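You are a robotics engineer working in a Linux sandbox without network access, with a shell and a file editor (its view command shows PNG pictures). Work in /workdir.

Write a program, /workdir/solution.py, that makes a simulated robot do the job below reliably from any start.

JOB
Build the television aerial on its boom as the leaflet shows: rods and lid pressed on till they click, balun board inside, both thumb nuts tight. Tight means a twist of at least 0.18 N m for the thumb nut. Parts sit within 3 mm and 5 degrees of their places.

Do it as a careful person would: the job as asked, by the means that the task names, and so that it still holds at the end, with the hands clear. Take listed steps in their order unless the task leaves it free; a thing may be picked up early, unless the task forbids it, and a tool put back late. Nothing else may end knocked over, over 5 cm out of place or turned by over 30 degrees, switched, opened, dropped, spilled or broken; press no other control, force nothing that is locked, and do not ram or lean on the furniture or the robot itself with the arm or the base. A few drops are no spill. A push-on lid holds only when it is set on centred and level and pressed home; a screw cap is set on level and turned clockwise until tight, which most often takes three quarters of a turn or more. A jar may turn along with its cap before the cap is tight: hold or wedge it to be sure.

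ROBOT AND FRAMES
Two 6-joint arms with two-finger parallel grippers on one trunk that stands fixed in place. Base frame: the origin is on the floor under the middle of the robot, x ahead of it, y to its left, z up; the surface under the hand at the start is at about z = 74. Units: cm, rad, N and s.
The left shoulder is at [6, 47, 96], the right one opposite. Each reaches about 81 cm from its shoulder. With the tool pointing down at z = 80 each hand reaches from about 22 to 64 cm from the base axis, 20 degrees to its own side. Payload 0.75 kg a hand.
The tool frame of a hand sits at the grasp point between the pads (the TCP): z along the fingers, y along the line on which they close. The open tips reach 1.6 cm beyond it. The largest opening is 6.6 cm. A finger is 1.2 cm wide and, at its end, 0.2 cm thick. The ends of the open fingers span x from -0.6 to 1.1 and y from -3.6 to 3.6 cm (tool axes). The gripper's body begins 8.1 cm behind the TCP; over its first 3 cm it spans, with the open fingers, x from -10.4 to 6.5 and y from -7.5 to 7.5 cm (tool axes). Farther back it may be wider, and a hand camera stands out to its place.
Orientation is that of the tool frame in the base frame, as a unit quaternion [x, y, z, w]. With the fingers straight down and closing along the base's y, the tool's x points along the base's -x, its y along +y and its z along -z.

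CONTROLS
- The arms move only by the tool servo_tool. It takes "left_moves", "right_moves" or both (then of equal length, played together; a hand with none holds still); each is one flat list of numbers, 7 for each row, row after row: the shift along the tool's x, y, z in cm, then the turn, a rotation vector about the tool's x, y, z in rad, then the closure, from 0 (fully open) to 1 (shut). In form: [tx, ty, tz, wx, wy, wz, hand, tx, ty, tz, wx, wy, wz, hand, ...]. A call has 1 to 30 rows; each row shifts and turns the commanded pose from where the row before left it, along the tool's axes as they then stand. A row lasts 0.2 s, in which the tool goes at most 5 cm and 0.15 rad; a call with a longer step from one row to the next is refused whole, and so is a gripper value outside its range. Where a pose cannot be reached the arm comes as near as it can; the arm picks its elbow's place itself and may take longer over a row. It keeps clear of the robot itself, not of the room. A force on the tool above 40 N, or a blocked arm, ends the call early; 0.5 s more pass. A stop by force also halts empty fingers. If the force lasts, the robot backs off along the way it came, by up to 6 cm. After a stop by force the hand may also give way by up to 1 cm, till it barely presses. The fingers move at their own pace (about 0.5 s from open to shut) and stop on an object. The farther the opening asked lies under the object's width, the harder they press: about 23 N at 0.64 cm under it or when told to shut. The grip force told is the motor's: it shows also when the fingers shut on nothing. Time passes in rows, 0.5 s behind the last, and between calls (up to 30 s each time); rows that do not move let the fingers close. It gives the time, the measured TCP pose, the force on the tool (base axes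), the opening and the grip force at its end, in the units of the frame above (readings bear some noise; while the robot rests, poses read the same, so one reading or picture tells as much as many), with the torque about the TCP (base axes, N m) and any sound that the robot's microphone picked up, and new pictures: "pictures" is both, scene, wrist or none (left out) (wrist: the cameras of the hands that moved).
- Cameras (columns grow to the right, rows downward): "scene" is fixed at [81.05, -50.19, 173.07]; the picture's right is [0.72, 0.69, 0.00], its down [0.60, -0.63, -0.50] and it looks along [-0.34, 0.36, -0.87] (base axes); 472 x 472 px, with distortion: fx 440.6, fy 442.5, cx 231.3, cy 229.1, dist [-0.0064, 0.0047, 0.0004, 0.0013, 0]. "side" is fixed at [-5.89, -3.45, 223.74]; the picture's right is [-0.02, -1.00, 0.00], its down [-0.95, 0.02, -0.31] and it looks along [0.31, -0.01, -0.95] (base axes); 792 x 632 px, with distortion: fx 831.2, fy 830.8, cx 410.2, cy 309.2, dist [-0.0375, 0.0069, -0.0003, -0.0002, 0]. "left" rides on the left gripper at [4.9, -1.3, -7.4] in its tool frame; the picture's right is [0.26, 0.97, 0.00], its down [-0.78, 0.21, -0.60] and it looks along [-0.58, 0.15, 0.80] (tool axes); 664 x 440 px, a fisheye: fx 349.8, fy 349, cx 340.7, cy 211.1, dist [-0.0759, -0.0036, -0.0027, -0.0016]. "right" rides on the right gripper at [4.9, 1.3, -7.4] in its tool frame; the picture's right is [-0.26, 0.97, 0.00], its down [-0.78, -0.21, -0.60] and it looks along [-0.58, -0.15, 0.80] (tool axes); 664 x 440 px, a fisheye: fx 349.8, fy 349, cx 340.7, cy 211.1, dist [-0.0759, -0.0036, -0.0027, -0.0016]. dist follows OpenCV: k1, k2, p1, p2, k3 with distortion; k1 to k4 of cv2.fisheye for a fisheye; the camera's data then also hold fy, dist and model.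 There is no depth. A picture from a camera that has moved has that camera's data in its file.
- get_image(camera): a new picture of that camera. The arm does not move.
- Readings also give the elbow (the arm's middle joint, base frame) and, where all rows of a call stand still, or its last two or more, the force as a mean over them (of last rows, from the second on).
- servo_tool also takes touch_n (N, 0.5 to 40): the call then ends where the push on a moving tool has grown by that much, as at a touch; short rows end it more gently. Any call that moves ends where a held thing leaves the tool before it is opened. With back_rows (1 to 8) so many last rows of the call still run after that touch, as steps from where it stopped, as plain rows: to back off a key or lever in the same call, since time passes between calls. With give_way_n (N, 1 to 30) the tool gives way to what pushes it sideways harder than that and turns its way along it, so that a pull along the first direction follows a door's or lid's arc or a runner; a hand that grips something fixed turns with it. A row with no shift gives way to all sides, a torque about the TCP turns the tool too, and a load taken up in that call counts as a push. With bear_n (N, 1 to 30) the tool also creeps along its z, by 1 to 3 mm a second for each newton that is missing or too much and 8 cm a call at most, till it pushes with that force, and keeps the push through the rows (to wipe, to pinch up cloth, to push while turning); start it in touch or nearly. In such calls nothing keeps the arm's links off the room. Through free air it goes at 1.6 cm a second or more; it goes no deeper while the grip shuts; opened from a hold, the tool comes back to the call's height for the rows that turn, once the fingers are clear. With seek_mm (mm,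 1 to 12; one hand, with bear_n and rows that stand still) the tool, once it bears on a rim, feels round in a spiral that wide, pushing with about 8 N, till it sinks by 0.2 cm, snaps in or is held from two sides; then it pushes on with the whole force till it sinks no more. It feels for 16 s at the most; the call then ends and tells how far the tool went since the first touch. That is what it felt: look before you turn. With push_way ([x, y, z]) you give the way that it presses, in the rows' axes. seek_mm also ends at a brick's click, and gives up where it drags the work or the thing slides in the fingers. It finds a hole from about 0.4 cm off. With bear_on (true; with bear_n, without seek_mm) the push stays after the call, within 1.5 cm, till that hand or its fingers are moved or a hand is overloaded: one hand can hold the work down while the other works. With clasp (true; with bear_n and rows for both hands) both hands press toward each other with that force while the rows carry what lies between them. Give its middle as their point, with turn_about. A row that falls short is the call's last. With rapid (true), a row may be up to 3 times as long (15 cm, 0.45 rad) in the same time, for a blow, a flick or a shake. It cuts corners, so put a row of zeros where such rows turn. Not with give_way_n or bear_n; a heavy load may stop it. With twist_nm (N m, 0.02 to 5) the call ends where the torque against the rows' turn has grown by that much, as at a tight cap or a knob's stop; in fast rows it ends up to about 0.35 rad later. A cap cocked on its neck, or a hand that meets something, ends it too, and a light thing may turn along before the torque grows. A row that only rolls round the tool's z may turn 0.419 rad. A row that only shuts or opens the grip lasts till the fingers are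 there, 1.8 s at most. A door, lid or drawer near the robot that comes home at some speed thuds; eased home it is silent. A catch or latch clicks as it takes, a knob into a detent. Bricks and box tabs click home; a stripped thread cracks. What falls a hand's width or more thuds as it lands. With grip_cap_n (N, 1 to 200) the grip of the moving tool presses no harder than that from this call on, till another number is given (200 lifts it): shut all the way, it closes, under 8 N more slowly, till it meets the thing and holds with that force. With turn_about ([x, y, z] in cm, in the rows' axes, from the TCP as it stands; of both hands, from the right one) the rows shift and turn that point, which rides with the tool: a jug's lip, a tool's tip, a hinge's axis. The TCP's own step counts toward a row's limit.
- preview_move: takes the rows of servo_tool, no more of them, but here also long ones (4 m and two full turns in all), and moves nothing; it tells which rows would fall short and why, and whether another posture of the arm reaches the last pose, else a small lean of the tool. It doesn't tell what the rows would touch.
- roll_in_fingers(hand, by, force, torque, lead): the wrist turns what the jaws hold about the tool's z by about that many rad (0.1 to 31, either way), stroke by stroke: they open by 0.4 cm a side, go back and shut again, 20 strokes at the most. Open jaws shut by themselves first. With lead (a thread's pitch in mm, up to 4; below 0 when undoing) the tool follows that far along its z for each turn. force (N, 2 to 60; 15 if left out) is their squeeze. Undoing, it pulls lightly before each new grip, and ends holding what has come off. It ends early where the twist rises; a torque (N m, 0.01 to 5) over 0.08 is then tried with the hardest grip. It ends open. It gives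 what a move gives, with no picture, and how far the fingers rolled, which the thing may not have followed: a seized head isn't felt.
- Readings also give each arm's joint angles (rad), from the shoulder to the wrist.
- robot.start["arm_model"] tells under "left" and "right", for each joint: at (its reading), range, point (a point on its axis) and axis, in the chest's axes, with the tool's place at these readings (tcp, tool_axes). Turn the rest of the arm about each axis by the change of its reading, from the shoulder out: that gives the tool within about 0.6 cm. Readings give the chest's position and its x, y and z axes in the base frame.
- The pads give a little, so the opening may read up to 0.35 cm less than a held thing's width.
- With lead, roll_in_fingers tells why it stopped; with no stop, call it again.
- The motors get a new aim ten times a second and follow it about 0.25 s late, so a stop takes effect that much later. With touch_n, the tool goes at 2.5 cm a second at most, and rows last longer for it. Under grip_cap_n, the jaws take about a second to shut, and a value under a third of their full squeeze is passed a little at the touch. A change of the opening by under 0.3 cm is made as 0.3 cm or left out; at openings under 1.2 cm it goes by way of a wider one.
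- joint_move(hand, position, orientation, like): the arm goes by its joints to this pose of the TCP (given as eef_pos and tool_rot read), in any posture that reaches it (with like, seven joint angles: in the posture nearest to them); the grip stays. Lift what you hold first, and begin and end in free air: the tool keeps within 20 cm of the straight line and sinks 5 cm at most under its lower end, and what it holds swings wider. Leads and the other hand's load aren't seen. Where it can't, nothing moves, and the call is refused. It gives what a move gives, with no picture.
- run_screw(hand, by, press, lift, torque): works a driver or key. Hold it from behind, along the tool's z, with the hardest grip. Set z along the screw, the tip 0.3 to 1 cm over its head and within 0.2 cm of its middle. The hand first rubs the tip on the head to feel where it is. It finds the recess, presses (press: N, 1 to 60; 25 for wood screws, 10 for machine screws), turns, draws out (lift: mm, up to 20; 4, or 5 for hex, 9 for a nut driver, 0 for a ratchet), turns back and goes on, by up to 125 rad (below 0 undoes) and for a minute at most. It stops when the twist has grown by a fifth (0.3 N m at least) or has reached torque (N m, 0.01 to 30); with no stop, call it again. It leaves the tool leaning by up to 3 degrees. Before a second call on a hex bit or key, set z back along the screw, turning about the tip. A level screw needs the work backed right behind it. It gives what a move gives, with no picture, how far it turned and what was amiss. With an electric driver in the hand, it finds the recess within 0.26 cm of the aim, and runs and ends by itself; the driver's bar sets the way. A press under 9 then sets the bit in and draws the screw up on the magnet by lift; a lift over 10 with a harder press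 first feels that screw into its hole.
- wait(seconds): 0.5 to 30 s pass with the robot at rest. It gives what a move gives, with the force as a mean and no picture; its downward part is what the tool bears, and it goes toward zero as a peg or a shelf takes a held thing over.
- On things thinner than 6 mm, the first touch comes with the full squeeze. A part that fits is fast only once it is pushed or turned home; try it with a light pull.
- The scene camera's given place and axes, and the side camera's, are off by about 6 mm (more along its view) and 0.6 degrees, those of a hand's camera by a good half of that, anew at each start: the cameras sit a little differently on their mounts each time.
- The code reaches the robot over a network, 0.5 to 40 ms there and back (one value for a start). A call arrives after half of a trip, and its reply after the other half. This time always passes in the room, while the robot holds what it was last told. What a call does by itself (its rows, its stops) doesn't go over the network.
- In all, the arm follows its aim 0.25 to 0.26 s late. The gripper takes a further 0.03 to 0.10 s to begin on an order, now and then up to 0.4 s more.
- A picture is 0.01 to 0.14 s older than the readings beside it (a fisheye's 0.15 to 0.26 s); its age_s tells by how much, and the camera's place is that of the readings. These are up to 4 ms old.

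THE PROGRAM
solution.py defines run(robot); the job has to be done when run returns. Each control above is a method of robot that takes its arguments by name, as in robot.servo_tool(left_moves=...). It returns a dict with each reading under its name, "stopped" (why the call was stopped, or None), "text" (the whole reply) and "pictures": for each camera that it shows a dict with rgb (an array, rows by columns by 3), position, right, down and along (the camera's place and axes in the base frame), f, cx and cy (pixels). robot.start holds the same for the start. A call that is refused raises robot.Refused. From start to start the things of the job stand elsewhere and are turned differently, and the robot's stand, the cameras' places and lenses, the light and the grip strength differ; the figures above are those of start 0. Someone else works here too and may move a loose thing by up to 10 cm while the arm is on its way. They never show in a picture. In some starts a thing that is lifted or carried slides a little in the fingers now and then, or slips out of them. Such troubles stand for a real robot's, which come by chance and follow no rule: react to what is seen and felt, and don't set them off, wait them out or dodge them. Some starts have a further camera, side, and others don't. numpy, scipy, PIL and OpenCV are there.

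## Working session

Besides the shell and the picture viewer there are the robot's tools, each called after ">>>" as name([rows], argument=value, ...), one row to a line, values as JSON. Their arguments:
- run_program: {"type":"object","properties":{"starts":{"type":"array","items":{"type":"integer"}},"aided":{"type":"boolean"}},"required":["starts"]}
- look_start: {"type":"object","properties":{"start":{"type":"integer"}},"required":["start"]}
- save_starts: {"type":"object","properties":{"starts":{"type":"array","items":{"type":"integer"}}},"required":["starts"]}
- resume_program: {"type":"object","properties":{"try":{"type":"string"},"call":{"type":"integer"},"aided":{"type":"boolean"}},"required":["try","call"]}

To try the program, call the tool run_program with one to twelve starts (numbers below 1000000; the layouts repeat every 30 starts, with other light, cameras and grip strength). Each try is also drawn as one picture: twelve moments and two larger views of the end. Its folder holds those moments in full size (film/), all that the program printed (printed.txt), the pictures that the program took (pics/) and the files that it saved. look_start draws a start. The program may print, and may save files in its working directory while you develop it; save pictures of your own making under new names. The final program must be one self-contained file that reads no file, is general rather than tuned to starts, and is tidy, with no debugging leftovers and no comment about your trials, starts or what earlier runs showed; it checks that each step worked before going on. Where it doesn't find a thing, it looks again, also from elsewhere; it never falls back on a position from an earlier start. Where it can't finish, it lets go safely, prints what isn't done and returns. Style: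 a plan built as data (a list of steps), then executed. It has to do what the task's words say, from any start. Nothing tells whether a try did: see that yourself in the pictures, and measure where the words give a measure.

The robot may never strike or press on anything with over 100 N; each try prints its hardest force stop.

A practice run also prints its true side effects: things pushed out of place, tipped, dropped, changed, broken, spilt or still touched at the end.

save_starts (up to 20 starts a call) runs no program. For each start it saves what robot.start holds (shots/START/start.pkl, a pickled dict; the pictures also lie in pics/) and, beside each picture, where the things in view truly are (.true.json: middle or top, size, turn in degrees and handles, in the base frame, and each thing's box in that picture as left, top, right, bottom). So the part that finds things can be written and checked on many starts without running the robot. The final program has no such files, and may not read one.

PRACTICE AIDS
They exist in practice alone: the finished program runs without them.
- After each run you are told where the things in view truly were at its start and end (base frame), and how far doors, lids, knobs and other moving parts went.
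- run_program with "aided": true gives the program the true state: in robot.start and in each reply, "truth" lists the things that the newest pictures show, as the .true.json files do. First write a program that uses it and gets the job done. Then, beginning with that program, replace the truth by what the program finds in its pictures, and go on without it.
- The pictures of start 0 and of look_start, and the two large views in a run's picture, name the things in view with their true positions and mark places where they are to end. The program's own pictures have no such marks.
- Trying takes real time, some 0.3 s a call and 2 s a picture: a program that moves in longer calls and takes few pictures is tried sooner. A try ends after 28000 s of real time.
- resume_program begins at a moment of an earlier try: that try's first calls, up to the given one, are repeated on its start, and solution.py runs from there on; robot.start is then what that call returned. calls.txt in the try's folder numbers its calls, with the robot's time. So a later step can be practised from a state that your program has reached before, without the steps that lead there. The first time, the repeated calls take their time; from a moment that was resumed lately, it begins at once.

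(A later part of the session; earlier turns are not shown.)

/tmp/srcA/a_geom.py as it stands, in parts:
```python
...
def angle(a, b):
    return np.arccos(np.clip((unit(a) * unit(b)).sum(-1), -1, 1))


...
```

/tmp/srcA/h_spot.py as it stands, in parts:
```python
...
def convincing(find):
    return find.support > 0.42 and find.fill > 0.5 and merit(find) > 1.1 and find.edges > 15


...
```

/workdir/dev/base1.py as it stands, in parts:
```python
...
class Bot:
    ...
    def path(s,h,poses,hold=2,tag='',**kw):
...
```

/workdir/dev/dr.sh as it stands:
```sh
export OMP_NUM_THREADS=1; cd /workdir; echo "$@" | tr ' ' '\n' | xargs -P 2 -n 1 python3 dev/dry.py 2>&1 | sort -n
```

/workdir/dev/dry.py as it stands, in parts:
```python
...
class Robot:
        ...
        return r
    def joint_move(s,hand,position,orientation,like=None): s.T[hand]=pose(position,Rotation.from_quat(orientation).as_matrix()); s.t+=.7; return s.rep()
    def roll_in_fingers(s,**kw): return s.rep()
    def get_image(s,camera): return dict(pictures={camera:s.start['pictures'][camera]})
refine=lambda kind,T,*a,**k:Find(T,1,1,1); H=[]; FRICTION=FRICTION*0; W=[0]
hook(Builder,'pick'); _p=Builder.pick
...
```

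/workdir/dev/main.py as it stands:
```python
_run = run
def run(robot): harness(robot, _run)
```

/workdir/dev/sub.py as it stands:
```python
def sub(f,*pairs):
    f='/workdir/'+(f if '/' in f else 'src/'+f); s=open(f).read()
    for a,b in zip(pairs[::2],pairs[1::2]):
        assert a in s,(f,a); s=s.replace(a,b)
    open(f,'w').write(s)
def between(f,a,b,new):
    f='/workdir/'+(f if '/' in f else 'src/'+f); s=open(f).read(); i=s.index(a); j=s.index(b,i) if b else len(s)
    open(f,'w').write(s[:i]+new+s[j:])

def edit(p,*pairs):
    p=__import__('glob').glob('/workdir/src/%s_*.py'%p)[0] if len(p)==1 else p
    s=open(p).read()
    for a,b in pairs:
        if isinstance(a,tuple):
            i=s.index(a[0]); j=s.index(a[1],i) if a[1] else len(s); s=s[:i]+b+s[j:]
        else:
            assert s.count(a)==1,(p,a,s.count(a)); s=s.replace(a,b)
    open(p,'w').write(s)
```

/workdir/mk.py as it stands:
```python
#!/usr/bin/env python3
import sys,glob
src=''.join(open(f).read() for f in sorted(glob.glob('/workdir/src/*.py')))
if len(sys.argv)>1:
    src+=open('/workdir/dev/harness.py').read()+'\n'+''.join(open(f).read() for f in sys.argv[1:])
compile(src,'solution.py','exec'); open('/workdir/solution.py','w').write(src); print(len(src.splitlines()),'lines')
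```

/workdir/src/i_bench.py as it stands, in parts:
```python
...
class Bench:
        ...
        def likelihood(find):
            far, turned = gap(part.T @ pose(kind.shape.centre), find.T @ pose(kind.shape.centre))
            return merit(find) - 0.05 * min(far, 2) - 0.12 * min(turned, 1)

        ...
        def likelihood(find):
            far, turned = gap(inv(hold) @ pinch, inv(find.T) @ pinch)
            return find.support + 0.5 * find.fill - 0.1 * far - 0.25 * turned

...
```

```bash
cd /workdir && export OMP_NUM_THREADS=1; python3 - <<'EOF'
import sys; sys.path.insert(0,'dev')
from sub import edit
edit('i',("        return best if convincing(best) else None","        return best if convincing(best) or best.support > 0.7 and best.fill > 0.3 else None"),
("            if likelihood(rival) > likelihood(best) + (0.005 if level else 0.05):","            if likelihood(rival) > likelihood(best) + (0.005 if level else 0.05 + 0.5 * angle(rival.T[2, :3], best.T[2, :3])):"))
EOF
cat dev/bex.py; (timeout 560 python3 dev/replay.py exact 020_start35 020_start42 > /tmp/r1.txt 2>&1 & timeout 560 python3 dev/bex.py 1 019_start2 019_start10 019_start12 019_start16 > /tmp/r2.txt 2>&1; wait); cat /tmp/r1.txt /tmp/r2.txt | cut -c1-200
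```

```text
# bex.py N RUN... : close-look benchmark with perturbed priors
__name__='x'; exec(open('/workdir/dev/replay.py').read())
import copy
def err(kind,A,B):
    c=kind.shape.centre; tw=B@turn(Z,np.arange(0,360,1 if kind.folds>2 else 360/kind.folds)*DEG); return norm(carry(A,c)-carry(B,c)),gap(A,tw)[1].min()
REF=pickle.load(open('/tmp/ref.pkl','rb')) if os.path.exists('/tmp/ref.pkl') else {}
n=bad=0; t=0
for run in sys.argv[2:]:
    for i,N,v,arm,bench,said in cases(run):
        if 'part' not in N: continue
        kind=KIND[N['part'][0]]; part=min(bench.loose(kind),key=lambda p:gap(p.T,N['part'][1])[0]); known=bench.things(part); rnd=np.random.default_rng(i); C=pose(kind.shape.centre)
        if (run,i) not in REF:
            f=max((refine(kind,T,[v],bench.board,known) for T in(part.T,N['part'][1])),key=merit)
            if merit(f)<1.6: f=max([f]+[refine(kind,part.T@C@exp6(rnd.normal(size=6)*[.25,.25,.25,.07,.12,.07])@inv(C),[v],bench.board,known,False) for _ in range(40)],key=merit)
            REF[run,i]=tuple(f); pickle.dump(REF,open('/tmp/ref.pkl','wb'))
        ref=Find(*REF[run,i]); out=[]; rnd=np.random.default_rng(i)
        if not convincing(ref): _print(run,i,kind.name,'no reference',np.round(ref[1:],2)); continue
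        off=(np.abs(carry(inv(bench.board)@ref.T,kind.shape.corners)[:,:2])>BOARD_SIZE/2).any()
        for k in range(int(sys.argv[1])*(3 if off else 1)):
            P=pose(carry(ref.T,kind.shape.centre)); T=P@exp6(rnd.normal(size=6)*([.3,.3,.2,.12,.12,.07] if off else [.3,.3,.05,.01,.01,.07]))@inv(P)@ref.T
            part.T,part.seen_close=T,False; t0=time.time(); ok=bench.place_exactly(part,v); t+=time.time()-t0; e=err(kind,part.T,ref.T); n+=1
            if not ok or e[0]>.2 or e[1]>6*DEG: bad+=1; out.append('%s %.1f %.0f'%(ok,10*e[0],e[1]/DEG))
        if out: _print(run,i,kind.name,'off' if off else '',np.round(ref[1:],2),out,flush=True)
_print('bad',bad,'of',n,'time %.2f'%(t/n))
020_start35 298 long rod False [0.0 0.0 0.0|0.0 0.0 0.0] sup 0.03 fill 0.16 | was 16 n 153 press on the four long rods: the long rod is not where it lay
020_start35 629 thumb nut True [5.7 -5.8 3.3|-10.1 -9.8 0.5] sup 0.94 fill 0.87 | was PICK thumb nut right at [34.  2.] lean 15 0 w 2.56 to [ 48. -25.  84.]
020_start35 35 cases 25 s
020_start42 603 balun board False [0.0 0.0 0.0|0.0 0.0 0.0] sup 0.04 fill 0.13 | was 0.13 n 100 lay the balun board in: the balun board is not where it lay
020_start42 628 balun board False [0.0 0.0 0.0|0.0 0.0 0.0] sup 0.13 fill 0.28 | was  0.28 n 97 lay the balun board in: the balun board is not where it lay
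020_start42 779 thumb nut True [1.1 0.5 0.0|1.5 -5.6 0.5] sup 0.50 fill 0.94 | was CK thumb nut right at [ 27. -26.] lean 15 9 w 2.56 to [ 35. -29.  76.]
020_start42 38 cases 28 s
019_start2 450 long rod  [  0.73 121.96   0.9 ] ['True 2.1 2']
019_start2 508 long rod off [  0.85 184.71   0.83] ['True 1.2 9']
019_start2 787 lid off [  0.99 118.62   0.98] ['True 3.6 12']
019_start2 856 reflector  [  0.69 278.09   0.91] ['True 2.3 0']
019_start2 894 thumb nut off [ 0.91 49.07  0.75] ['True 3.3 10']
019_start10 394 long rod off [  0.82 121.25   0.58] ['True 3.2 10']
019_start10 674 reflector  [  0.71 271.47   0.89] ['True 3.3 3']
019_start16 65 long rod off [  0.88 100.31   0.67] ['True 3.2 2']
019_start16 159 short rod no reference [  0.27 133.53   0.26]
019_start16 213 short rod off [  0.89 160.66   0.77] ['True 0.6 8']
019_start16 322 long rod off [  0.9  128.23   0.79] ['True 2.4 1']
bad 10 of 198 time 0.35
```

```bash
cd /workdir && export OMP_NUM_THREADS=1; sed -i 's/FRICTION=FRICTION\*0;/FRICTION=FRICTION*0; BINDING=BINDING*0;/; s/def joint_move(s,hand,position,orientation,like=None): s.T\[hand\]=pose(position,Rotation.from_quat(orientation).as_matrix()); s.t+=.7; return s.rep()/def joint_move(s,hand,position,orientation,like=None): s.T[hand]=pose(position,Rotation.from_quat(orientation).as_matrix()); s.t+=.7; return dict(s.rep(),stopped=None)/' dev/dry.py; sh dev/dr.sh 17 3; ./mk.py dev/main.py
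```

```text
3 sim 982 cpu 76 33 tR00 lR33ms-12 sR54 sL00* sL00 sL54 sL00* sR00 sL54 sL11* sR00 sR45 sR22* lR00* lR44* lR00 lR54 lR00* lR00 lR54 lR11* dL22 dR22* tR54 tR00* bL11 bR00* lL00 lR11* rR00* tR00 tR54 tR00* []
17 sim 948 cpu 77 32 tR54 sL54 sL00* sR45 sL00* sL36 sL00* sR00 sL54 sL00* lL11 lR11* lR45 lR11* lR55m lL11* lR11 lR54 lR22* ROOM tR00 dL22 dR11* tR00* bL11 bR00* lL00 lR11* rR00* tR00 tR54 tR00* []
2211 lines
```

>>> run_program(starts=[53,47,43,46,44,48,49,50], aided=true)

```text
start 53: the program ran to its end; ended at 1334 s after 590 calls; force stops 0; side effects: none; picture: runs/023_start53/film.png
truly, at the start (base frame, cm): dipole middle [50.5, 36.9, 76.2], turned -90.0 degrees; balun board middle [28.4, 41.0, 75.7], turned 15.0 degrees; reflector grid middle [49.0, -32.3, 80.2], turned -90.0 degrees; short director rod middle [34.4, 13.8, 75.7], turned -48.0 degrees; short director rod middle [34.0, -2.3, 75.7], turned -45.0 degrees; short director rod middle [33.6, -18.8, 75.7], turned -54.0 degrees; short director rod middle [41.5, -44.1, 75.3], turned -90.0 degrees; long director rod middle [59.7, 22.5, 76.3], turned 0.0 degrees; long director rod middle [55.8, 2.7, 75.7], turned -34.0 degrees; long director rod middle [57.5, -13.7, 75.7], turned -3.0 degrees; long director rod middle [54.0, -38.0, 76.3], turned 90.0 degrees; dipole lid middle [38.0, 23.9, 76.1], turned 175.0 degrees; thumb nut middle [30.1, -44.4, 75.4], turned -85.0 degrees; thumb nut middle [27.2, -36.2, 75.4], turned 166.0 degrees; aerial boom middle [46.0, 2.5, 80.0], turned -90.0 degrees; blue job board middle [46.0, 2.5, 74.4], turned -90.0 degrees
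truly, at the end (base frame, cm): dipole middle [39.2, -6.6, 76.6], turned -148.0 degrees; balun board middle [28.2, 41.0, 75.7], turned 13.0 degrees; reflector grid middle [49.0, -32.3, 80.2], turned -90.0 degrees; short director rod middle [46.0, 18.8, 83.9], turned 90.0 degrees; short director rod middle [46.0, 14.2, 83.9], turned 90.0 degrees; short director rod middle [46.0, 23.4, 83.9], turned 90.0 degrees; short director rod middle [46.0, 28.0, 83.9], turned 90.0 degrees; long director rod middle [46.0, 9.6, 83.9], turned -90.0 degrees; long director rod middle [46.0, 5.0, 83.9], turned 90.0 degrees; long director rod middle [46.0, 0.4, 83.9], turned 90.0 degrees; long director rod middle [46.0, -4.2, 83.9], turned 90.0 degrees; dipole lid middle [38.0, 23.9, 76.1], turned 175.0 degrees; thumb nut middle [30.1, -44.5, 75.4], turned -84.0 degrees; thumb nut middle [27.1, -36.2, 75.4], turned 165.0 degrees

start 47: the program ran to its end; ended at 1324 s after 690 calls; force stops 0; side effects: none; picture: runs/023_start47/film.png
truly, at the start (base frame, cm): dipole middle [50.5, 31.9, 76.2], turned -90.0 degrees; balun board middle [35.7, 41.4, 75.9], turned 95.0 degrees; reflector grid middle [49.0, -37.3, 80.2], turned -90.0 degrees; short director rod middle [29.8, 14.9, 75.7], turned 43.0 degrees; short director rod middle [38.0, -6.1, 75.7], turned 164.0 degrees; short director rod middle [31.6, -26.5, 75.7], turned -111.0 degrees; short director rod middle [29.0, -45.9, 75.7], turned -144.0 degrees; long director rod middle [59.7, 17.5, 76.3], turned 0.0 degrees; long director rod middle [59.7, -0.5, 76.3], turned 0.0 degrees; long director rod middle [58.0, -22.2, 75.7], turned 3.0 degrees; long director rod middle [53.5, -48.2, 75.6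], turned -77.0 degrees; dipole lid middle [33.2, 30.0, 76.1], turned -95.0 degrees; thumb nut middle [40.4, -44.5, 76.1], turned -93.0 degrees; thumb nut middle [36.8, -17.9, 76.1], turned -19.0 degrees; aerial boom middle [46.0, -2.5, 80.0], turned -90.0 degrees; blue job board middle [46.0, -2.5, 74.4], turned -90.0 degrees
truly, at the end (base frame, cm): dipole middle [46.1, -16.5, 83.7], turned -90.0 degrees; balun board middle [46.1, -14.9, 85.2], turned 90.0 degrees; reflector grid middle [46.0, -26.0, 83.5], turned -90.0 degrees; short director rod middle [46.0, 23.0, 83.9], turned 90.0 degrees; short director rod middle [46.0, 18.4, 83.9], turned 90.0 degrees; short director rod middle [46.0, 9.2, 83.9], turned 90.0 degrees; short director rod middle [46.0, 13.8, 83.9], turned 90.0 degrees; long director rod middle [46.0, -9.2, 83.9], turned -90.0 degrees; long director rod middle [46.0, 4.6, 83.9], turned -90.0 degrees; long director rod middle [46.0, -4.6, 83.9], turned 90.0 degrees; long director rod middle [46.0, 0.0, 83.9], turned 90.0 degrees; dipole lid middle [46.1, -14.9, 85.7], turned 90.0 degrees; thumb nut middle [46.0, -28.2, 85.8], turned 84.0 degrees; thumb nut middle [46.0, -19.5, 85.8], turned 57.0 degrees

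start 43: the program ran to its end; ended at 1456 s after 749 calls; force stops 0; side effects: none; picture: runs/023_start43/film.png
truly, at the start (base frame, cm): dipole middle [50.1, 31.6, 76.2], turned 118.0 degrees; balun board middle [28.5, 9.5, 75.8], turned -67.0 degrees; reflector grid middle [49.0, -42.3, 80.2], turned -90.0 degrees; short director rod middle [36.2, 12.4, 75.7], turned -175.0 degrees; short director rod middle [31.5, -9.8, 75.7], turned 111.0 degrees; short director rod middle [30.3, -28.5, 75.7], turned 168.0 degrees; short director rod middle [33.2, -53.1, 75.6], turned -90.0 degrees; long director rod middle [55.2, 13.3, 75.7], turned 24.0 degrees; long director rod middle [59.7, -5.5, 76.3], turned 0.0 degrees; long director rod middle [62.3, -23.5, 75.7], turned -1.0 degrees; long director rod middle [54.0, -48.0, 76.3], turned 90.0 degrees; dipole lid middle [37.0, -1.0, 76.1], turned -114.0 degrees; thumb nut middle [30.6, -42.3, 76.1], turned 72.0 degrees; thumb nut middle [47.5, -54.6, 75.3], turned -71.0 degrees; aerial boom middle [46.0, -7.5, 80.0], turned -90.0 degrees; blue job board middle [46.0, -7.5, 74.4], turned -90.0 degrees
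truly, at the end (base frame, cm): dipole middle [46.0, -21.6, 83.7], turned -90.0 degrees; balun board middle [46.1, -20.0, 85.2], turned -90.0 degrees; reflector grid middle [46.0, -31.1, 83.5], turned -90.0 degrees; short director rod middle [46.0, 4.2, 83.9], turned 90.0 degrees; short director rod middle [46.0, 18.0, 83.9], turned 90.0 degrees; short director rod middle [46.0, 8.8, 83.9], turned 90.0 degrees; short director rod middle [46.0, 13.4, 83.9], turned 90.0 degrees; long director rod middle [46.0, -9.6, 83.9], turned 90.0 degrees; long director rod middle [46.0, -5.0, 83.9], turned -90.0 degrees; long director rod middle [46.0, -0.4, 83.9], turned 90.0 degrees; long director rod middle [46.0, -14.2, 83.9], turned 90.0 degrees; dipole lid middle [46.0, -20.0, 85.7], turned 90.0 degrees; thumb nut middle [46.0, -24.5, 85.8], turned 51.0 degrees; thumb nut middle [46.0, -33.2, 85.8], turned -24.0 degrees

start 46: the program ran to its end; ended at 1427 s after 705 calls; force stops 0; side effects: none; picture: runs/023_start46/film.png
truly, at the start (base frame, cm): dipole middle [50.5, 36.9, 76.2], turned -90.0 degrees; balun board middle [50.8, 47.1, 75.9], turned 129.0 degrees; reflector grid middle [49.0, -32.3, 80.2], turned -90.0 degrees; short director rod middle [28.3, 26.0, 75.6], turned 166.0 degrees; short director rod middle [27.6, 0.8, 75.3], turned 180.0 degrees; short director rod middle [38.7, -15.1, 75.7], turned 179.0 degrees; short director rod middle [29.9, -40.9, 75.7], turned -35.0 degrees; long director rod middle [67.0, 27.2, 75.0], turned -6.0 degrees; long director rod middle [54.1, 0.2, 75.7], turned 9.0 degrees; long director rod middle [59.9, -20.1, 75.7], turned 10.0 degrees; long director rod middle [54.0, -38.0,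 76.3], turned 90.0 degrees; dipole lid middle [44.0, 48.8, 75.9], turned 176.0 degrees; thumb nut middle [40.1, -44.2, 75.3], turned -97.0 degrees; thumb nut middle [42.5, -38.8, 76.1], turned 30.0 degrees; aerial boom middle [46.0, 2.5, 80.0], turned -90.0 degrees; blue job board middle [46.0, 2.5, 74.4], turned -90.0 degrees
truly, at the end (base frame, cm): dipole middle [46.0, -11.6, 83.7], turned -90.0 degrees; balun board middle [46.0, -9.9, 85.2], turned 90.0 degrees; reflector grid middle [46.0, -21.0, 83.5], turned -90.0 degrees; short director rod middle [46.0, 23.4, 83.9], turned 90.0 degrees; short director rod middle [46.0, 28.0, 83.9], turned 90.0 degrees; short director rod middle [46.0, 14.2, 83.9], turned 90.0 degrees; short director rod middle [46.0, 18.8, 83.9], turned 90.0 degrees; long director rod middle [46.0, 9.6, 83.9], turned 90.0 degrees; long director rod middle [46.0, 0.4, 83.9], turned 90.0 degrees; long director rod middle [46.0, 5.0, 83.9], turned 90.0 degrees; long director rod middle [46.0, -4.2, 83.9], turned 90.0 degrees; dipole lid middle [46.0, -10.0, 85.7], turned 90.0 degrees; thumb nut middle [46.0, -23.2, 85.8], turned 40.0 degrees; thumb nut middle [46.0, -14.5, 85.8], turned 85.0 degrees
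truly, parts that move: brown mailer right inner wall turns from 90 (shut) to 0 (open) degrees: 0 at the start, 0 to 0 on the way, 0 at the end

start 44: the program ran to its end; ended at 1480 s after 779 calls; force stops 0; side effects: none; picture: runs/023_start44/film.png
truly, at the start (base frame, cm): dipole middle [50.5, 36.9, 76.2], turned -90.0 degrees; balun board middle [32.4, 47.3, 75.9], turned -177.0 degrees; reflector grid middle [49.0, -32.3, 80.2], turned -90.0 degrees; short director rod middle [30.6, 24.8, 75.7], turned 29.0 degrees; short director rod middle [30.6, 0.1, 75.7], turned 101.0 degrees; short director rod middle [31.5, -14.1, 75.7], turned 60.0 degrees; short director rod middle [32.2, -43.6, 75.5], turned -90.0 degrees; long director rod middle [61.2, 11.2, 75.7], turned 173.0 degrees; long director rod middle [53.4, 9.4, 75.7], turned -13.0 degrees; long director rod middle [54.1, -17.9, 75.7], turned 178.0 degrees; long director rod middle [50.8, -44.2, 75.3], turned -93.0 degrees; dipole lid middle [49.8, 47.2, 76.1], turned -76.0 degrees; thumb nut middle [42.9, -46.3, 75.7], turned -76.0 degrees; thumb nut middle [37.0, -25.2, 76.1], turned 93.0 degrees; aerial boom middle [46.0, 2.5, 80.0], turned -90.0 degrees; blue job board middle [46.0, 2.5, 74.4], turned -90.0 degrees
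truly, at the end (base frame, cm): dipole middle [46.0, -11.7, 83.7], turned -90.0 degrees; balun board middle [46.0, -10.0, 85.2], turned 90.0 degrees; reflector grid middle [46.0, -21.0, 83.5], turned -90.0 degrees; short director rod middle [46.0, 23.4, 83.9], turned 90.0 degrees; short director rod middle [46.0, 18.8, 83.9], turned 90.0 degrees; short director rod middle [46.0, 28.0, 83.9], turned 90.0 degrees; short director rod middle [46.0, 14.2, 83.9], turned 90.0 degrees; long director rod middle [46.0, 9.6, 83.9], turned 90.0 degrees; long director rod middle [46.0, 0.4, 83.9], turned 90.0 degrees; long director rod middle [46.0, 5.0, 83.9], turned 90.0 degrees; long director rod middle [46.0, -4.2, 83.9], turned 90.0 degrees; dipole lid middle [46.0, -10.1, 85.7], turned 90.0 degrees; thumb nut middle [46.0, -23.2, 85.8], turned 67.0 degrees; thumb nut middle [46.0, -14.5, 85.8], turned 85.0 degrees
truly, parts that move: brown mailer right inner wall turns from 90 (shut) to 0 (open) degrees: 0 at the start, 0 to 0 on the way, 0 at the end

start 48: the program ran to its end; ended at 1494 s after 772 calls; force stops 0; side effects: none; picture: runs/023_start48/film.png
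truly, at the start (base frame, cm): dipole middle [50.5, 26.9, 76.2], turned -90.0 degrees; balun board middle [30.5, 36.3, 75.9], turned 62.0 degrees; reflector grid middle [49.0, -42.3, 80.2], turned -90.0 degrees; short director rod middle [29.7, 13.1, 75.7], turned -176.0 degrees; short director rod middle [29.9, -6.8, 75.7], turned 155.0 degrees; short director rod middle [39.3, -23.3, 75.7], turned 175.0 degrees; short director rod middle [30.4, -43.3, 75.7], turned 125.0 degrees; long director rod middle [59.7, 12.5, 76.3], turned 0.0 degrees; long director rod middle [53.3, -0.8, 75.7], turned -16.0 degrees; long director rod middle [61.4, -30.9, 75.7], turned -92.0 degrees; long director rod middle [61.4, -51.9, 75.7], turned 97.0 degrees; dipole lid middle [33.2, 25.0, 76.1], turned -95.0 degrees; thumb nut middle [34.4, -54.3, 75.4], turned -73.0 degrees; thumb nut middle [49.6, -52.0, 76.1], turned -121.0 degrees; aerial boom middle [46.0, -7.5, 80.0], turned -90.0 degrees; blue job board middle [46.0, -7.5, 74.4], turned -90.0 degrees
truly, at the end (base frame, cm): dipole middle [46.0, -21.7, 83.7], turned -90.0 degrees; balun board middle [46.0, -20.0, 85.2], turned -90.0 degrees; reflector grid middle [46.0, -31.0, 83.5], turned -90.0 degrees; short director rod middle [46.0, 13.4, 83.9], turned 90.0 degrees; short director rod middle [46.0, 8.8, 83.9], turned 90.0 degrees; short director rod middle [46.0, 18.0, 83.9], turned 90.0 degrees; short director rod middle [46.0, 4.2, 83.9], turned 90.0 degrees; long director rod middle [46.0, -9.6, 83.9], turned -90.0 degrees; long director rod middle [46.0, -14.2, 83.9], turned 90.0 degrees; long director rod middle [46.0, -0.4, 83.9], turned 90.0 degrees; long director rod middle [46.0, -5.0, 83.9], turned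 90.0 degrees; dipole lid middle [46.0, -20.1, 85.7], turned -90.0 degrees; thumb nut middle [46.0, -33.2, 85.8], turned -7.0 degrees; thumb nut middle [46.0, -24.5, 85.8], turned 53.0 degrees

start 49: the program ran to its end; ended at 1480 s after 764 calls; force stops 0; side effects: none; picture: runs/023_start49/film.png
truly, at the start (base frame, cm): dipole middle [50.5, 21.9, 76.2], turned -90.0 degrees; balun board middle [51.8, 30.8, 75.9], turned 170.0 degrees; reflector grid middle [49.0, -47.3, 80.2], turned -90.0 degrees; short director rod middle [30.4, 26.4, 75.7], turned 28.0 degrees; short director rod middle [36.8, -11.4, 75.7], turned -158.0 degrees; short director rod middle [29.5, -26.1, 75.7], turned 104.0 degrees; short director rod middle [29.2, -55.8, 75.7], turned 91.0 degrees; long director rod middle [64.2, 14.2, 75.5], turned 0.0 degrees; long director rod middle [57.4, -4.7, 75.7], turned 18.0 degrees; long director rod middle [55.4, -25.3, 75.7], turned 172.0 degrees; long director rod middle [54.0, -53.0, 76.3], turned 90.0 degrees; dipole lid middle [41.6, 32.8, 76.1], turned -102.0 degrees; thumb nut middle [36.7, -55.4, 76.1], turned 106.0 degrees; thumb nut middle [41.6, -59.0, 75.5], turned -115.0 degrees; grey remote control middle [60.0, 63.4, 74.9], turned -86.0 degrees; brown mailer right inner wall middle [55.8, 73.8, 74.1], turned to 0.0 degrees (shut 90.0, open 0.0)
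truly, at the end (base frame, cm): dipole middle [46.0, -26.6, 83.7], turned -90.0 degrees; balun board middle [46.0, -24.9, 85.2], turned 90.0 degrees; reflector grid middle [45.9, -36.0, 83.5], turned -90.0 degrees; short director rod middle [46.0, 13.0, 83.9], turned 90.0 degrees; short director rod middle [46.0, 8.4, 83.9], turned 90.0 degrees; short director rod middle [46.0, -0.8, 83.9], turned 90.0 degrees; short director rod middle [46.0, 3.8, 83.9], turned 90.0 degrees; long director rod middle [46.0, -5.4, 83.9], turned 90.0 degrees; long director rod middle [46.0, -14.6, 83.9], turned 90.0 degrees; long director rod middle [46.0, -10.0, 83.9], turned 90.0 degrees; long director rod middle [46.0, -19.2, 83.9], turned 90.0 degrees; dipole lid middle [46.0, -25.0, 85.7], turned -90.0 degrees; thumb nut middle [46.0, -38.2, 85.8], turned 84.0 degrees; thumb nut middle [46.0, -29.5, 85.8], turned 49.0 degrees
truly, parts that move: brown mailer right inner wall turns from 90 (shut) to 0 (open) degrees: 0 at the start, 0 to 0 on the way, 0 at the end

start 50: the program ran to its end; ended at 1381 s after 718 calls; force stops 0; side effects: none; picture: runs/023_start50/film.png
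truly, at the start (base frame, cm): dipole middle [50.5, 36.9, 76.2], turned -90.0 degrees; balun board middle [30.9, 8.9, 75.9], turned 15.0 degrees; reflector grid middle [49.0, -32.3, 80.2], turned -90.0 degrees; short director rod middle [34.1, 23.3, 75.7], turned -131.0 degrees; short director rod middle [36.8, -7.5, 75.7], turned 11.0 degrees; short director rod middle [27.0, -13.0, 75.6], turned 162.0 degrees; short director rod middle [29.9, -37.5, 75.7], turned 42.0 degrees; long director rod middle [68.4, 27.3, 75.0], turned -7.0 degrees; long director rod middle [58.5, 7.3, 75.7], turned -142.0 degrees; long director rod middle [59.7, -13.5, 76.3], turned 0.0 degrees; long director rod middle [54.0, -38.0, 76.3], turned 90.0 degrees; dipole lid middle [46.9, 48.6, 75.9], turned 178.0 degrees; thumb nut middle [26.4, -24.8, 75.3], turned -172.0 degrees; thumb nut middle [38.1, -23.5, 76.1], turned 80.0 degrees; aerial boom middle [46.0, 2.5, 80.0], turned -90.0 degrees; blue job board middle [46.0, 2.5, 74.4], turned -90.0 degrees
truly, at the end (base frame, cm): dipole middle [46.0, -11.6, 83.7], turned -90.0 degrees; balun board middle [46.0, -9.9, 85.2], turned -90.0 degrees; reflector grid middle [46.0, -21.0, 83.5], turned -90.0 degrees; short director rod middle [46.0, 28.0, 83.9], turned 90.0 degrees; short director rod middle [46.0, 14.2, 83.9], turned 90.0 degrees; short director rod middle [46.0, 18.8, 83.9], turned -90.0 degrees; short director rod middle [46.0, 23.4, 83.9], turned 90.0 degrees; long director rod middle [46.0, 5.0, 83.9], turned 90.0 degrees; long director rod middle [46.0, 0.4, 83.9], turned 90.0 degrees; long director rod middle [46.0, -4.2, 83.9], turned -90.0 degrees; long director rod middle [46.0, 9.6, 83.9], turned 90.0 degrees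; dipole lid middle [46.0, -10.0, 85.7], turned 90.0 degrees; thumb nut middle [46.0, -23.2, 85.8], turned 142.0 degrees; thumb nut middle [46.0, -14.5, 85.8], turned 52.0 degrees
truly, parts that move: brown mailer right inner wall turns from 90 (shut) to 0 (open) degrees: 0 at the start, 0 to 0 on the way, 0 at the end
```

```bash
cd /workdir; awk '$1>=420' runs/023_start53/trace.txt | cut -c1-150 | grep -v "press [0-9]" | head -90
```

```text
420 884 PICK long rod left at [33.  2.] lean 9 9 w 1.8 to [45.  4. 82.]
422 890   exact True [-2.1 -1.1 -0.6|-0.3 -0.3 -0.9] sup 0.87 fill 0.79 n 123
428 900   hold [-0.3 0.2 1.6|-0.7 -0.3 -0.3] sup 0.90 fill 0.98 n 139 w 1.68
430 902 above [-0.1 -0.0 14.0|0.0 0.1 -0.2]
431 904 below [-0.2 -0.4 8.0|-0.0 0.1 -0.2] [-1.5  0.7  1. ]
435 906 above [-0.7 -0.5 10.7|-0.5 0.2 -0.1]
436 908 below [0.1 0.2 1.9|-0.1 -0.1 -0.0] [-0.8  0.6  1.5]
438 910 SOUND heard snap
442 916 FITTED [0.2 -0.2 -0.1|-0.3 -0.6 -0.2] (np.float64(0.8631708440135583), np.float64(134.8707659957385), np.float64(0.9580965154230288))
442 916 PICK long rod right at [ 55. -15.] lean 20 20 w 2.6 to [ 35. -16.  76.]
445 927   exact True [0.1 0.1 0.3|-0.1 0.9 -0.1] sup 0.87 fill 0.90 n 172
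451 940   hold [-1.1 0.1 0.9|-0.2 8.9 -0.5] sup 0.82 fill 0.88 n 165 w 2.51
451 940 press on the four long rods: the long rod has slid too far in the fingers
452 941   hold [-0.2 0.0 0.0|0.0 -0.0 -0.2] sup 0.77 fill 0.91 n 163 w 2.51
454 950   hold [0.1 0.0 0.0|-0.2 -0.0 0.1] sup 0.75 fill 0.94 n 165 w 2.51
457 954 PICK long rod right at [ 31. -14.] lean 0 0 w 2.6 to [ 39. -38.  76.]
459 965   exact True [-0.3 -1.0 -1.9|-0.4 0.4 0.2] sup 0.85 fill 0.79 n 189
466 978   hold [0.6 0.1 0.4|0.3 1.4 -0.4] sup 0.87 fill 0.98 n 218 w 2.51
470 983 PICK long rod right at [ 39. -38.] lean 49 39 w 2.6 to [ 33. -22.  75.]
472 988   exact True [0.6 -0.1 -2.5|-0.9 0.9 0.1] sup 0.81 fill 0.94 n 173
479 1002   hold [-0.3 -0.0 -1.2|0.3 -1.7 0.0] sup 0.90 fill 0.95 n 185 w 2.51
483 1006 PICK long rod right at [ 33. -22.] lean 30 30 w 1.8 to [45. -1. 82.]
485 1013   exact True [1.2 0.6 -1.9|0.0 -0.8 -2.6] sup 0.96 fill 0.97 n 124
490 1022   hold [-1.0 0.2 0.1|0.1 -0.2 0.0] sup 0.84 fill 0.93 n 133 w 1.68
493 1025 above [0.0 0.0 16.2|0.1 -0.2 -0.2]
494 1026 below [-0.8 0.4 9.0|0.0 -0.2 -0.2] [1.2 0.1 1. ]
495 1027 above [-0.6 0.4 9.4|0.1 0.0 0.1]
496 1029 below [-0.7 0.7 5.7|0.2 0.1 0.1] [-1.  -1.8  3.8]
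497 1032 felt [0.0 1.2 2.3|0.0 -0.0 -0.1] [ 4.4  6.4 -2.3]
499 1035 SOUND heard snap
503 1040 FITTED [0.7 0.8 -0.7|0.7 -0.7 0.2] (np.float64(0.8672975651850593), np.float64(129.17617485597793), np.float64(0.9441736033842907))
503 1040 PICK dipole left at [50. 37.] lean 20 19 w 5.0 to [ 32. -13.  75.]
506 1048   exact True [0.9 -0.1 -1.4|-0.3 -0.4 -0.0] sup 0.87 fill 0.98 n 365
512 1064   hold [-0.0 0.0 -0.0|0.6 -0.1 -0.1] sup 0.87 fill 0.92 n 478 w 4.95
515 1069 PICK dipole right at [ 33. -13.] lean 0 0 w 2.6 to [ 45. -12.  82.]
519 1082   exact True [-0.5 -0.9 -1.9|0.1 -0.7 0.5] sup 0.92 fill 0.98 n 346
527 1092 STOP stopped in row 9 (right hand): the held thing left the tool; the commanded pose is now the measured one
527 1092 set the dipole on its stud: stopped on the way
534 1104 stock 13
539 1116 stock 13
543 1129 stock 14
543 1129 set the dipole on its stud: no way to bring a dipole to its place
548 1152 stock 14
548 1152 PICK dipole right at [40. -8.] lean 11 9 w 2.6 to [ 45. -12.  82.]
550 1160   exact True [-4.5 0.7 0.6|1.1 15.0 -0.2] sup 0.50 fill 0.97 n 306
550 1160 set the dipole on its stud: the dipole lies differently
550 1160 set the dipole on its stud: no way to bring a dipole to its place
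554 1179 stock 14
554 1179 PICK dipole right at [40. -8.] lean 11 9 w 2.6 to [ 45. -12.  82.]
556 1187   exact False [0.0 0.0 0.0|0.0 0.0 0.0] sup 0.30 fill 0.97 n 300
556 1187 set the dipole on its stud: the dipole is not where it lay
560 1199 stock 14
560 1199 PICK dipole right at [40. -8.] lean 11 9 w 2.6 to [ 45. -12.  82.]
562 1207   exact True [-4.9 0.7 0.5|0.9 15.8 -0.2] sup 0.52 fill 0.97 n 317
562 1207 set the dipole on its stud: the dipole lies differently
562 1207 set the dipole on its stud: no way to bring a dipole to its place
566 1224 stock 14
566 1224 PICK dipole right at [40. -8.] lean 20 19 w 2.6 to [ 45. -12.  82.]
569 1238   exact True [-2.8 -0.2 2.1|1.5 11.5 -0.0] sup 0.64 fill 0.98 n 354
569 1238 set the dipole on its stud: the dipole lies differently
569 1238 set the dipole on its stud: no way to bring a dipole to its place
573 1260 stock 14
573 1260 PICK dipole right at [40. -8.] lean 11 9 w 2.6 to [ 45. -12.  82.]
575 1269   exact False [0.0 0.0 0.0|0.0 0.0 0.0] sup 0.30 fill 0.91 n 307
575 1269 set the dipole on its stud: the dipole is not where it lay
579 1281 stock 14
579 1281 PICK dipole right at [40. -8.] lean 11 9 w 2.6 to [ 45. -12.  82.]
581 1290   exact True [-5.1 0.6 0.3|1.0 15.9 -0.2] sup 0.53 fill 0.97 n 294
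581 1290 set the dipole on its stud: the dipole lies differently
581 1290 set the dipole on its stud: no way to bring a dipole to its place
585 1309 stock 14
585 1309 PICK dipole right at [40. -8.] lean 20 19 w 2.6 to [ 45. -12.  82.]
588 1324   exact True [-2.6 -0.3 0.6|0.6 9.6 0.1] sup 0.61 fill 0.98 n 357
588 1324 set the dipole on its stud: the dipole lies differently
588 1324 Not done: set the dipole on its stud; tighten the dipole's thumb nut; lay the balun board in; press on the lid; set the reflector on its stud
```

```bash
cd /workdir && cat > dev/sum.sh <<'EOF'
for d in /workdir/runs/$1*; do echo "== $(basename $d) picks $(grep -c PICK $d/trace.txt) felt $(grep -c felt $d/trace.txt) press $(grep -c 'press [0-9]' $d/trace.txt)"; grep -v "PICK\|  hold \[\|  exact True\|  reg\|above \[\|below \[\|felt \[\|press [0-9]\|FITTED\|SOUND heard snap\|calibrated\|sweep\|STOP.*twist\|stroke stop" $d/trace.txt | cut -c1-160 | awk '!/stock/ || NR>1' | head -${2:-14}; done
EOF
sh dev/sum.sh 023_start4; sh dev/sum.sh 023_start50
```

```text
== 023_start43 picks 36 felt 5 press 25
64 171 press on the four short rods: the short rod has slid too far in the fingers
400 764 STOP stopped in row 8 (right hand): the held thing left the tool; the commanded pose is now the measured one
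400 764 set the dipole on its stud: stopped on the way
407 775 stock 13
412 789 stock 13
417 803 stock 13
421 816 stock 13
426 831 stock 13
431 844 stock 13
436 860 stock 14
438 865 set the dipole on its stud: the dipole lies differently
457 909   hold None w 2.37
457 909 set the dipole on its stud: cannot make out how the dipole is held
458 911   hold None w 2.37
== 023_start44 picks 36 felt 8 press 24
533 1045 STOP stopped in row 18 (right hand): the torque grew by the amount asked; the commanded pose is now the measured one
545 1056 twists 0.07397905300318237 [0.14 0.19 0.21 0.27 0.35] 2.39
551 1070 lay the balun board in: the balun board lies differently
762 1460 STOP stopped in row 17 (right hand): the torque grew by the amount asked; the commanded pose is now the measured one
775 1471 twists 0.08 [0.14 0.16 0.22 0.23 0.32 0.33] 2.39
== 023_start46 picks 36 felt 6 press 25
121 299 press on the four short rods: the short rod lies differently
318 682   exact False [0.0 0.0 0.0|0.0 0.0 0.0] sup 0.00 fill 0.00 n 0
318 682 press on the four long rods: the long rod is not where it lay
323 696 stock 14
500 1068 STOP stopped in row 9 (right hand): the torque grew by the amount asked; the commanded pose is now the measured one
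511 1077 twists 0.08 [0.18 0.19 0.22 0.25 0.31 0.32] 2.4
690 1408 STOP stopped in row 17 (right hand): the torque grew by the amount asked; the commanded pose is now the measured one
701 1418 twists 0.06516590802824614 [0.17 0.2  0.27 0.31 0.31] 2.4
== 023_start47 picks 32 felt 8 press 26
92 224 STOP stopped in row 5 (right hand): the held thing left the tool; the commanded pose is now the measured one
92 224 press on the four short rods: stopped on the way
99 236 stock 14
473 946 STOP stopped in row 18 (right hand): the torque grew by the amount asked; the commanded pose is now the measured one
482 955 twists 0.06270569148273994 [0.18 0.19 0.3  0.29] 2.41
671 1302 STOP stopped in row 16 (right hand): the torque grew by the amount asked; the commanded pose is now the measured one
686 1315 twists 0.08125010258391366 [0.1  0.17 0.18 0.19 0.15 0.16 0.12 0.21 0.29 0.3 ] 2.39
== 023_start48 picks 38 felt 9 press 25
86 223   exact False [0.0 0.0 0.0|0.0 0.0 0.0] sup 0.00 fill 0.05 n 118
86 223 press on the four short rods: the short rod is not where it lay
90 233 stock 14
369 739 press on the four long rods: the long rod has slid too far in the fingers
461 928 tighten the dipole's thumb nut: the thumb nut lies differently
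535 1087 STOP stopped in row 17 (right hand): the torque grew by the amount asked; the commanded pose is now the measured one
548 1098 twists 0.0712795262375909 [0.11 0.17 0.22 0.24 0.27 0.3  0.33] 2.44
750 1470 STOP stopped in row 15 (right hand): the torque grew by the amount asked; the commanded pose is now the measured one
768 1485 twists 0.06402286482313363 [0.12 0.13 0.16 0.09 0.12 0.23 0.21 0.24 0.3  0.27 0.32] 2.41
== 023_start49 picks 41 felt 12 press 25
36 121 press on the four short rods: the long rod lies differently
282 571 press on the four long rods: the long rod lies differently
367 729 press on the four long rods: the long rod lies differently
377 740 press on the four long rods: missed the long rod
380 749 press on the four long rods: the long rod lies differently
382 758 press on the four long rods: the long rod lies differently
384 771 press on the four long rods: the long rod lies differently
384 771 press on the four long rods: no way to bring a long rod to its place
388 789 stock 14
540 1098 STOP stopped in row 19 (right hand): the torque grew by the amount asked; the commanded pose is now the measured one
553 1110 twists 0.06914490413399149 [0.12 0.19 0.18 0.25 0.27 0.33] 2.4
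746 1461 STOP stopped in row 4 (right hand): the torque grew by the amount asked; the commanded pose is now the measured one
760 1471 twists 0.06655215032078468 [0.15 0.19 0.14 0.14 0.25 0.17 0.3  0.32] 2.39
== 023_start50 picks 33 felt 8 press 25
38 109 stock 14
371 736 press on the four long rods: no free way
515 1027 STOP stopped in row 18 (right hand): the torque grew by the amount asked; the commanded pose is now the measured one
528 1038 twists 0.08006689043538828 [0.22 0.17 0.23 0.26 0.31 0.35] 2.4
630 1222 tighten the reflector's thumb nut: the thumb nut has slid too far in the fingers
699 1360 STOP stopped in row 16 (right hand): the torque grew by the amount asked; the commanded pose is now the measured one
714 1372 twists 0.08 [0.17 0.21 0.23 0.28 0.29 0.27 0.26 0.15 0.22 0.28 0.37] 2.4
```

```bash
cd /workdir && ls && wc -l src/*.py dev/*.py
```

```text
crops.py
dev
mk.py
mont.py
pics
runs
shots
solution.py
src
start0
survey.py
survey.txt
survey2.py
   111 src/a_geom.py
   125 src/b_shape.py
   193 src/c_things.py
   148 src/d_view.py
   121 src/e_fit.py
   265 src/f_arm.py
   281 src/g_plan.py
   190 src/h_spot.py
   193 src/i_bench.py
   465 src/j_work.py
    22 src/k_run.py
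    33 dev/base0.py
    77 dev/base1.py
    24 dev/bex.py
    18 dev/board0.py
     9 dev/body.py
    13 dev/col0.py
    58 dev/collect.py
    15 dev/cover.py
    94 dev/det.py
    23 dev/det2.py
    34 dev/dims.py
    48 dev/dims2.py
    42 dev/dry.py
    24 dev/exp1.py
    11 dev/exp2.py
    14 dev/exp3.py
    18 dev/exp4.py
    23 dev/exp5.py
    14 dev/fg.py
    57 dev/fing.py
    94 dev/harness.py
    11 dev/kin0.py
     7 dev/lag.py
     8 dev/lag2.py
    56 dev/lib.py
     4 dev/m1.py
     9 dev/m2.py
     2 dev/main.py
    29 dev/mc.py
    21 dev/mem.py
    11 dev/mkcmd.py
    44 dev/models0.py
     9 dev/multi.py
    29 dev/pix.py
    16 dev/pixplot.py
    43 dev/plantest.py
    17 dev/pre.py
    34 dev/reg.py
    32 dev/reg2.py
    39 dev/replay.py
     8 dev/see.py
    20 dev/stub.py
    18 dev/sub.py
    15 dev/top.py
    27 dev/tour.py
    12 dev/tr.py
    30 dev/vis0.py
    23 dev/why.py
    34 dev/world0.py
    20 dev/x_small.py
    20 dev/x_small2.py
  3505 total
```

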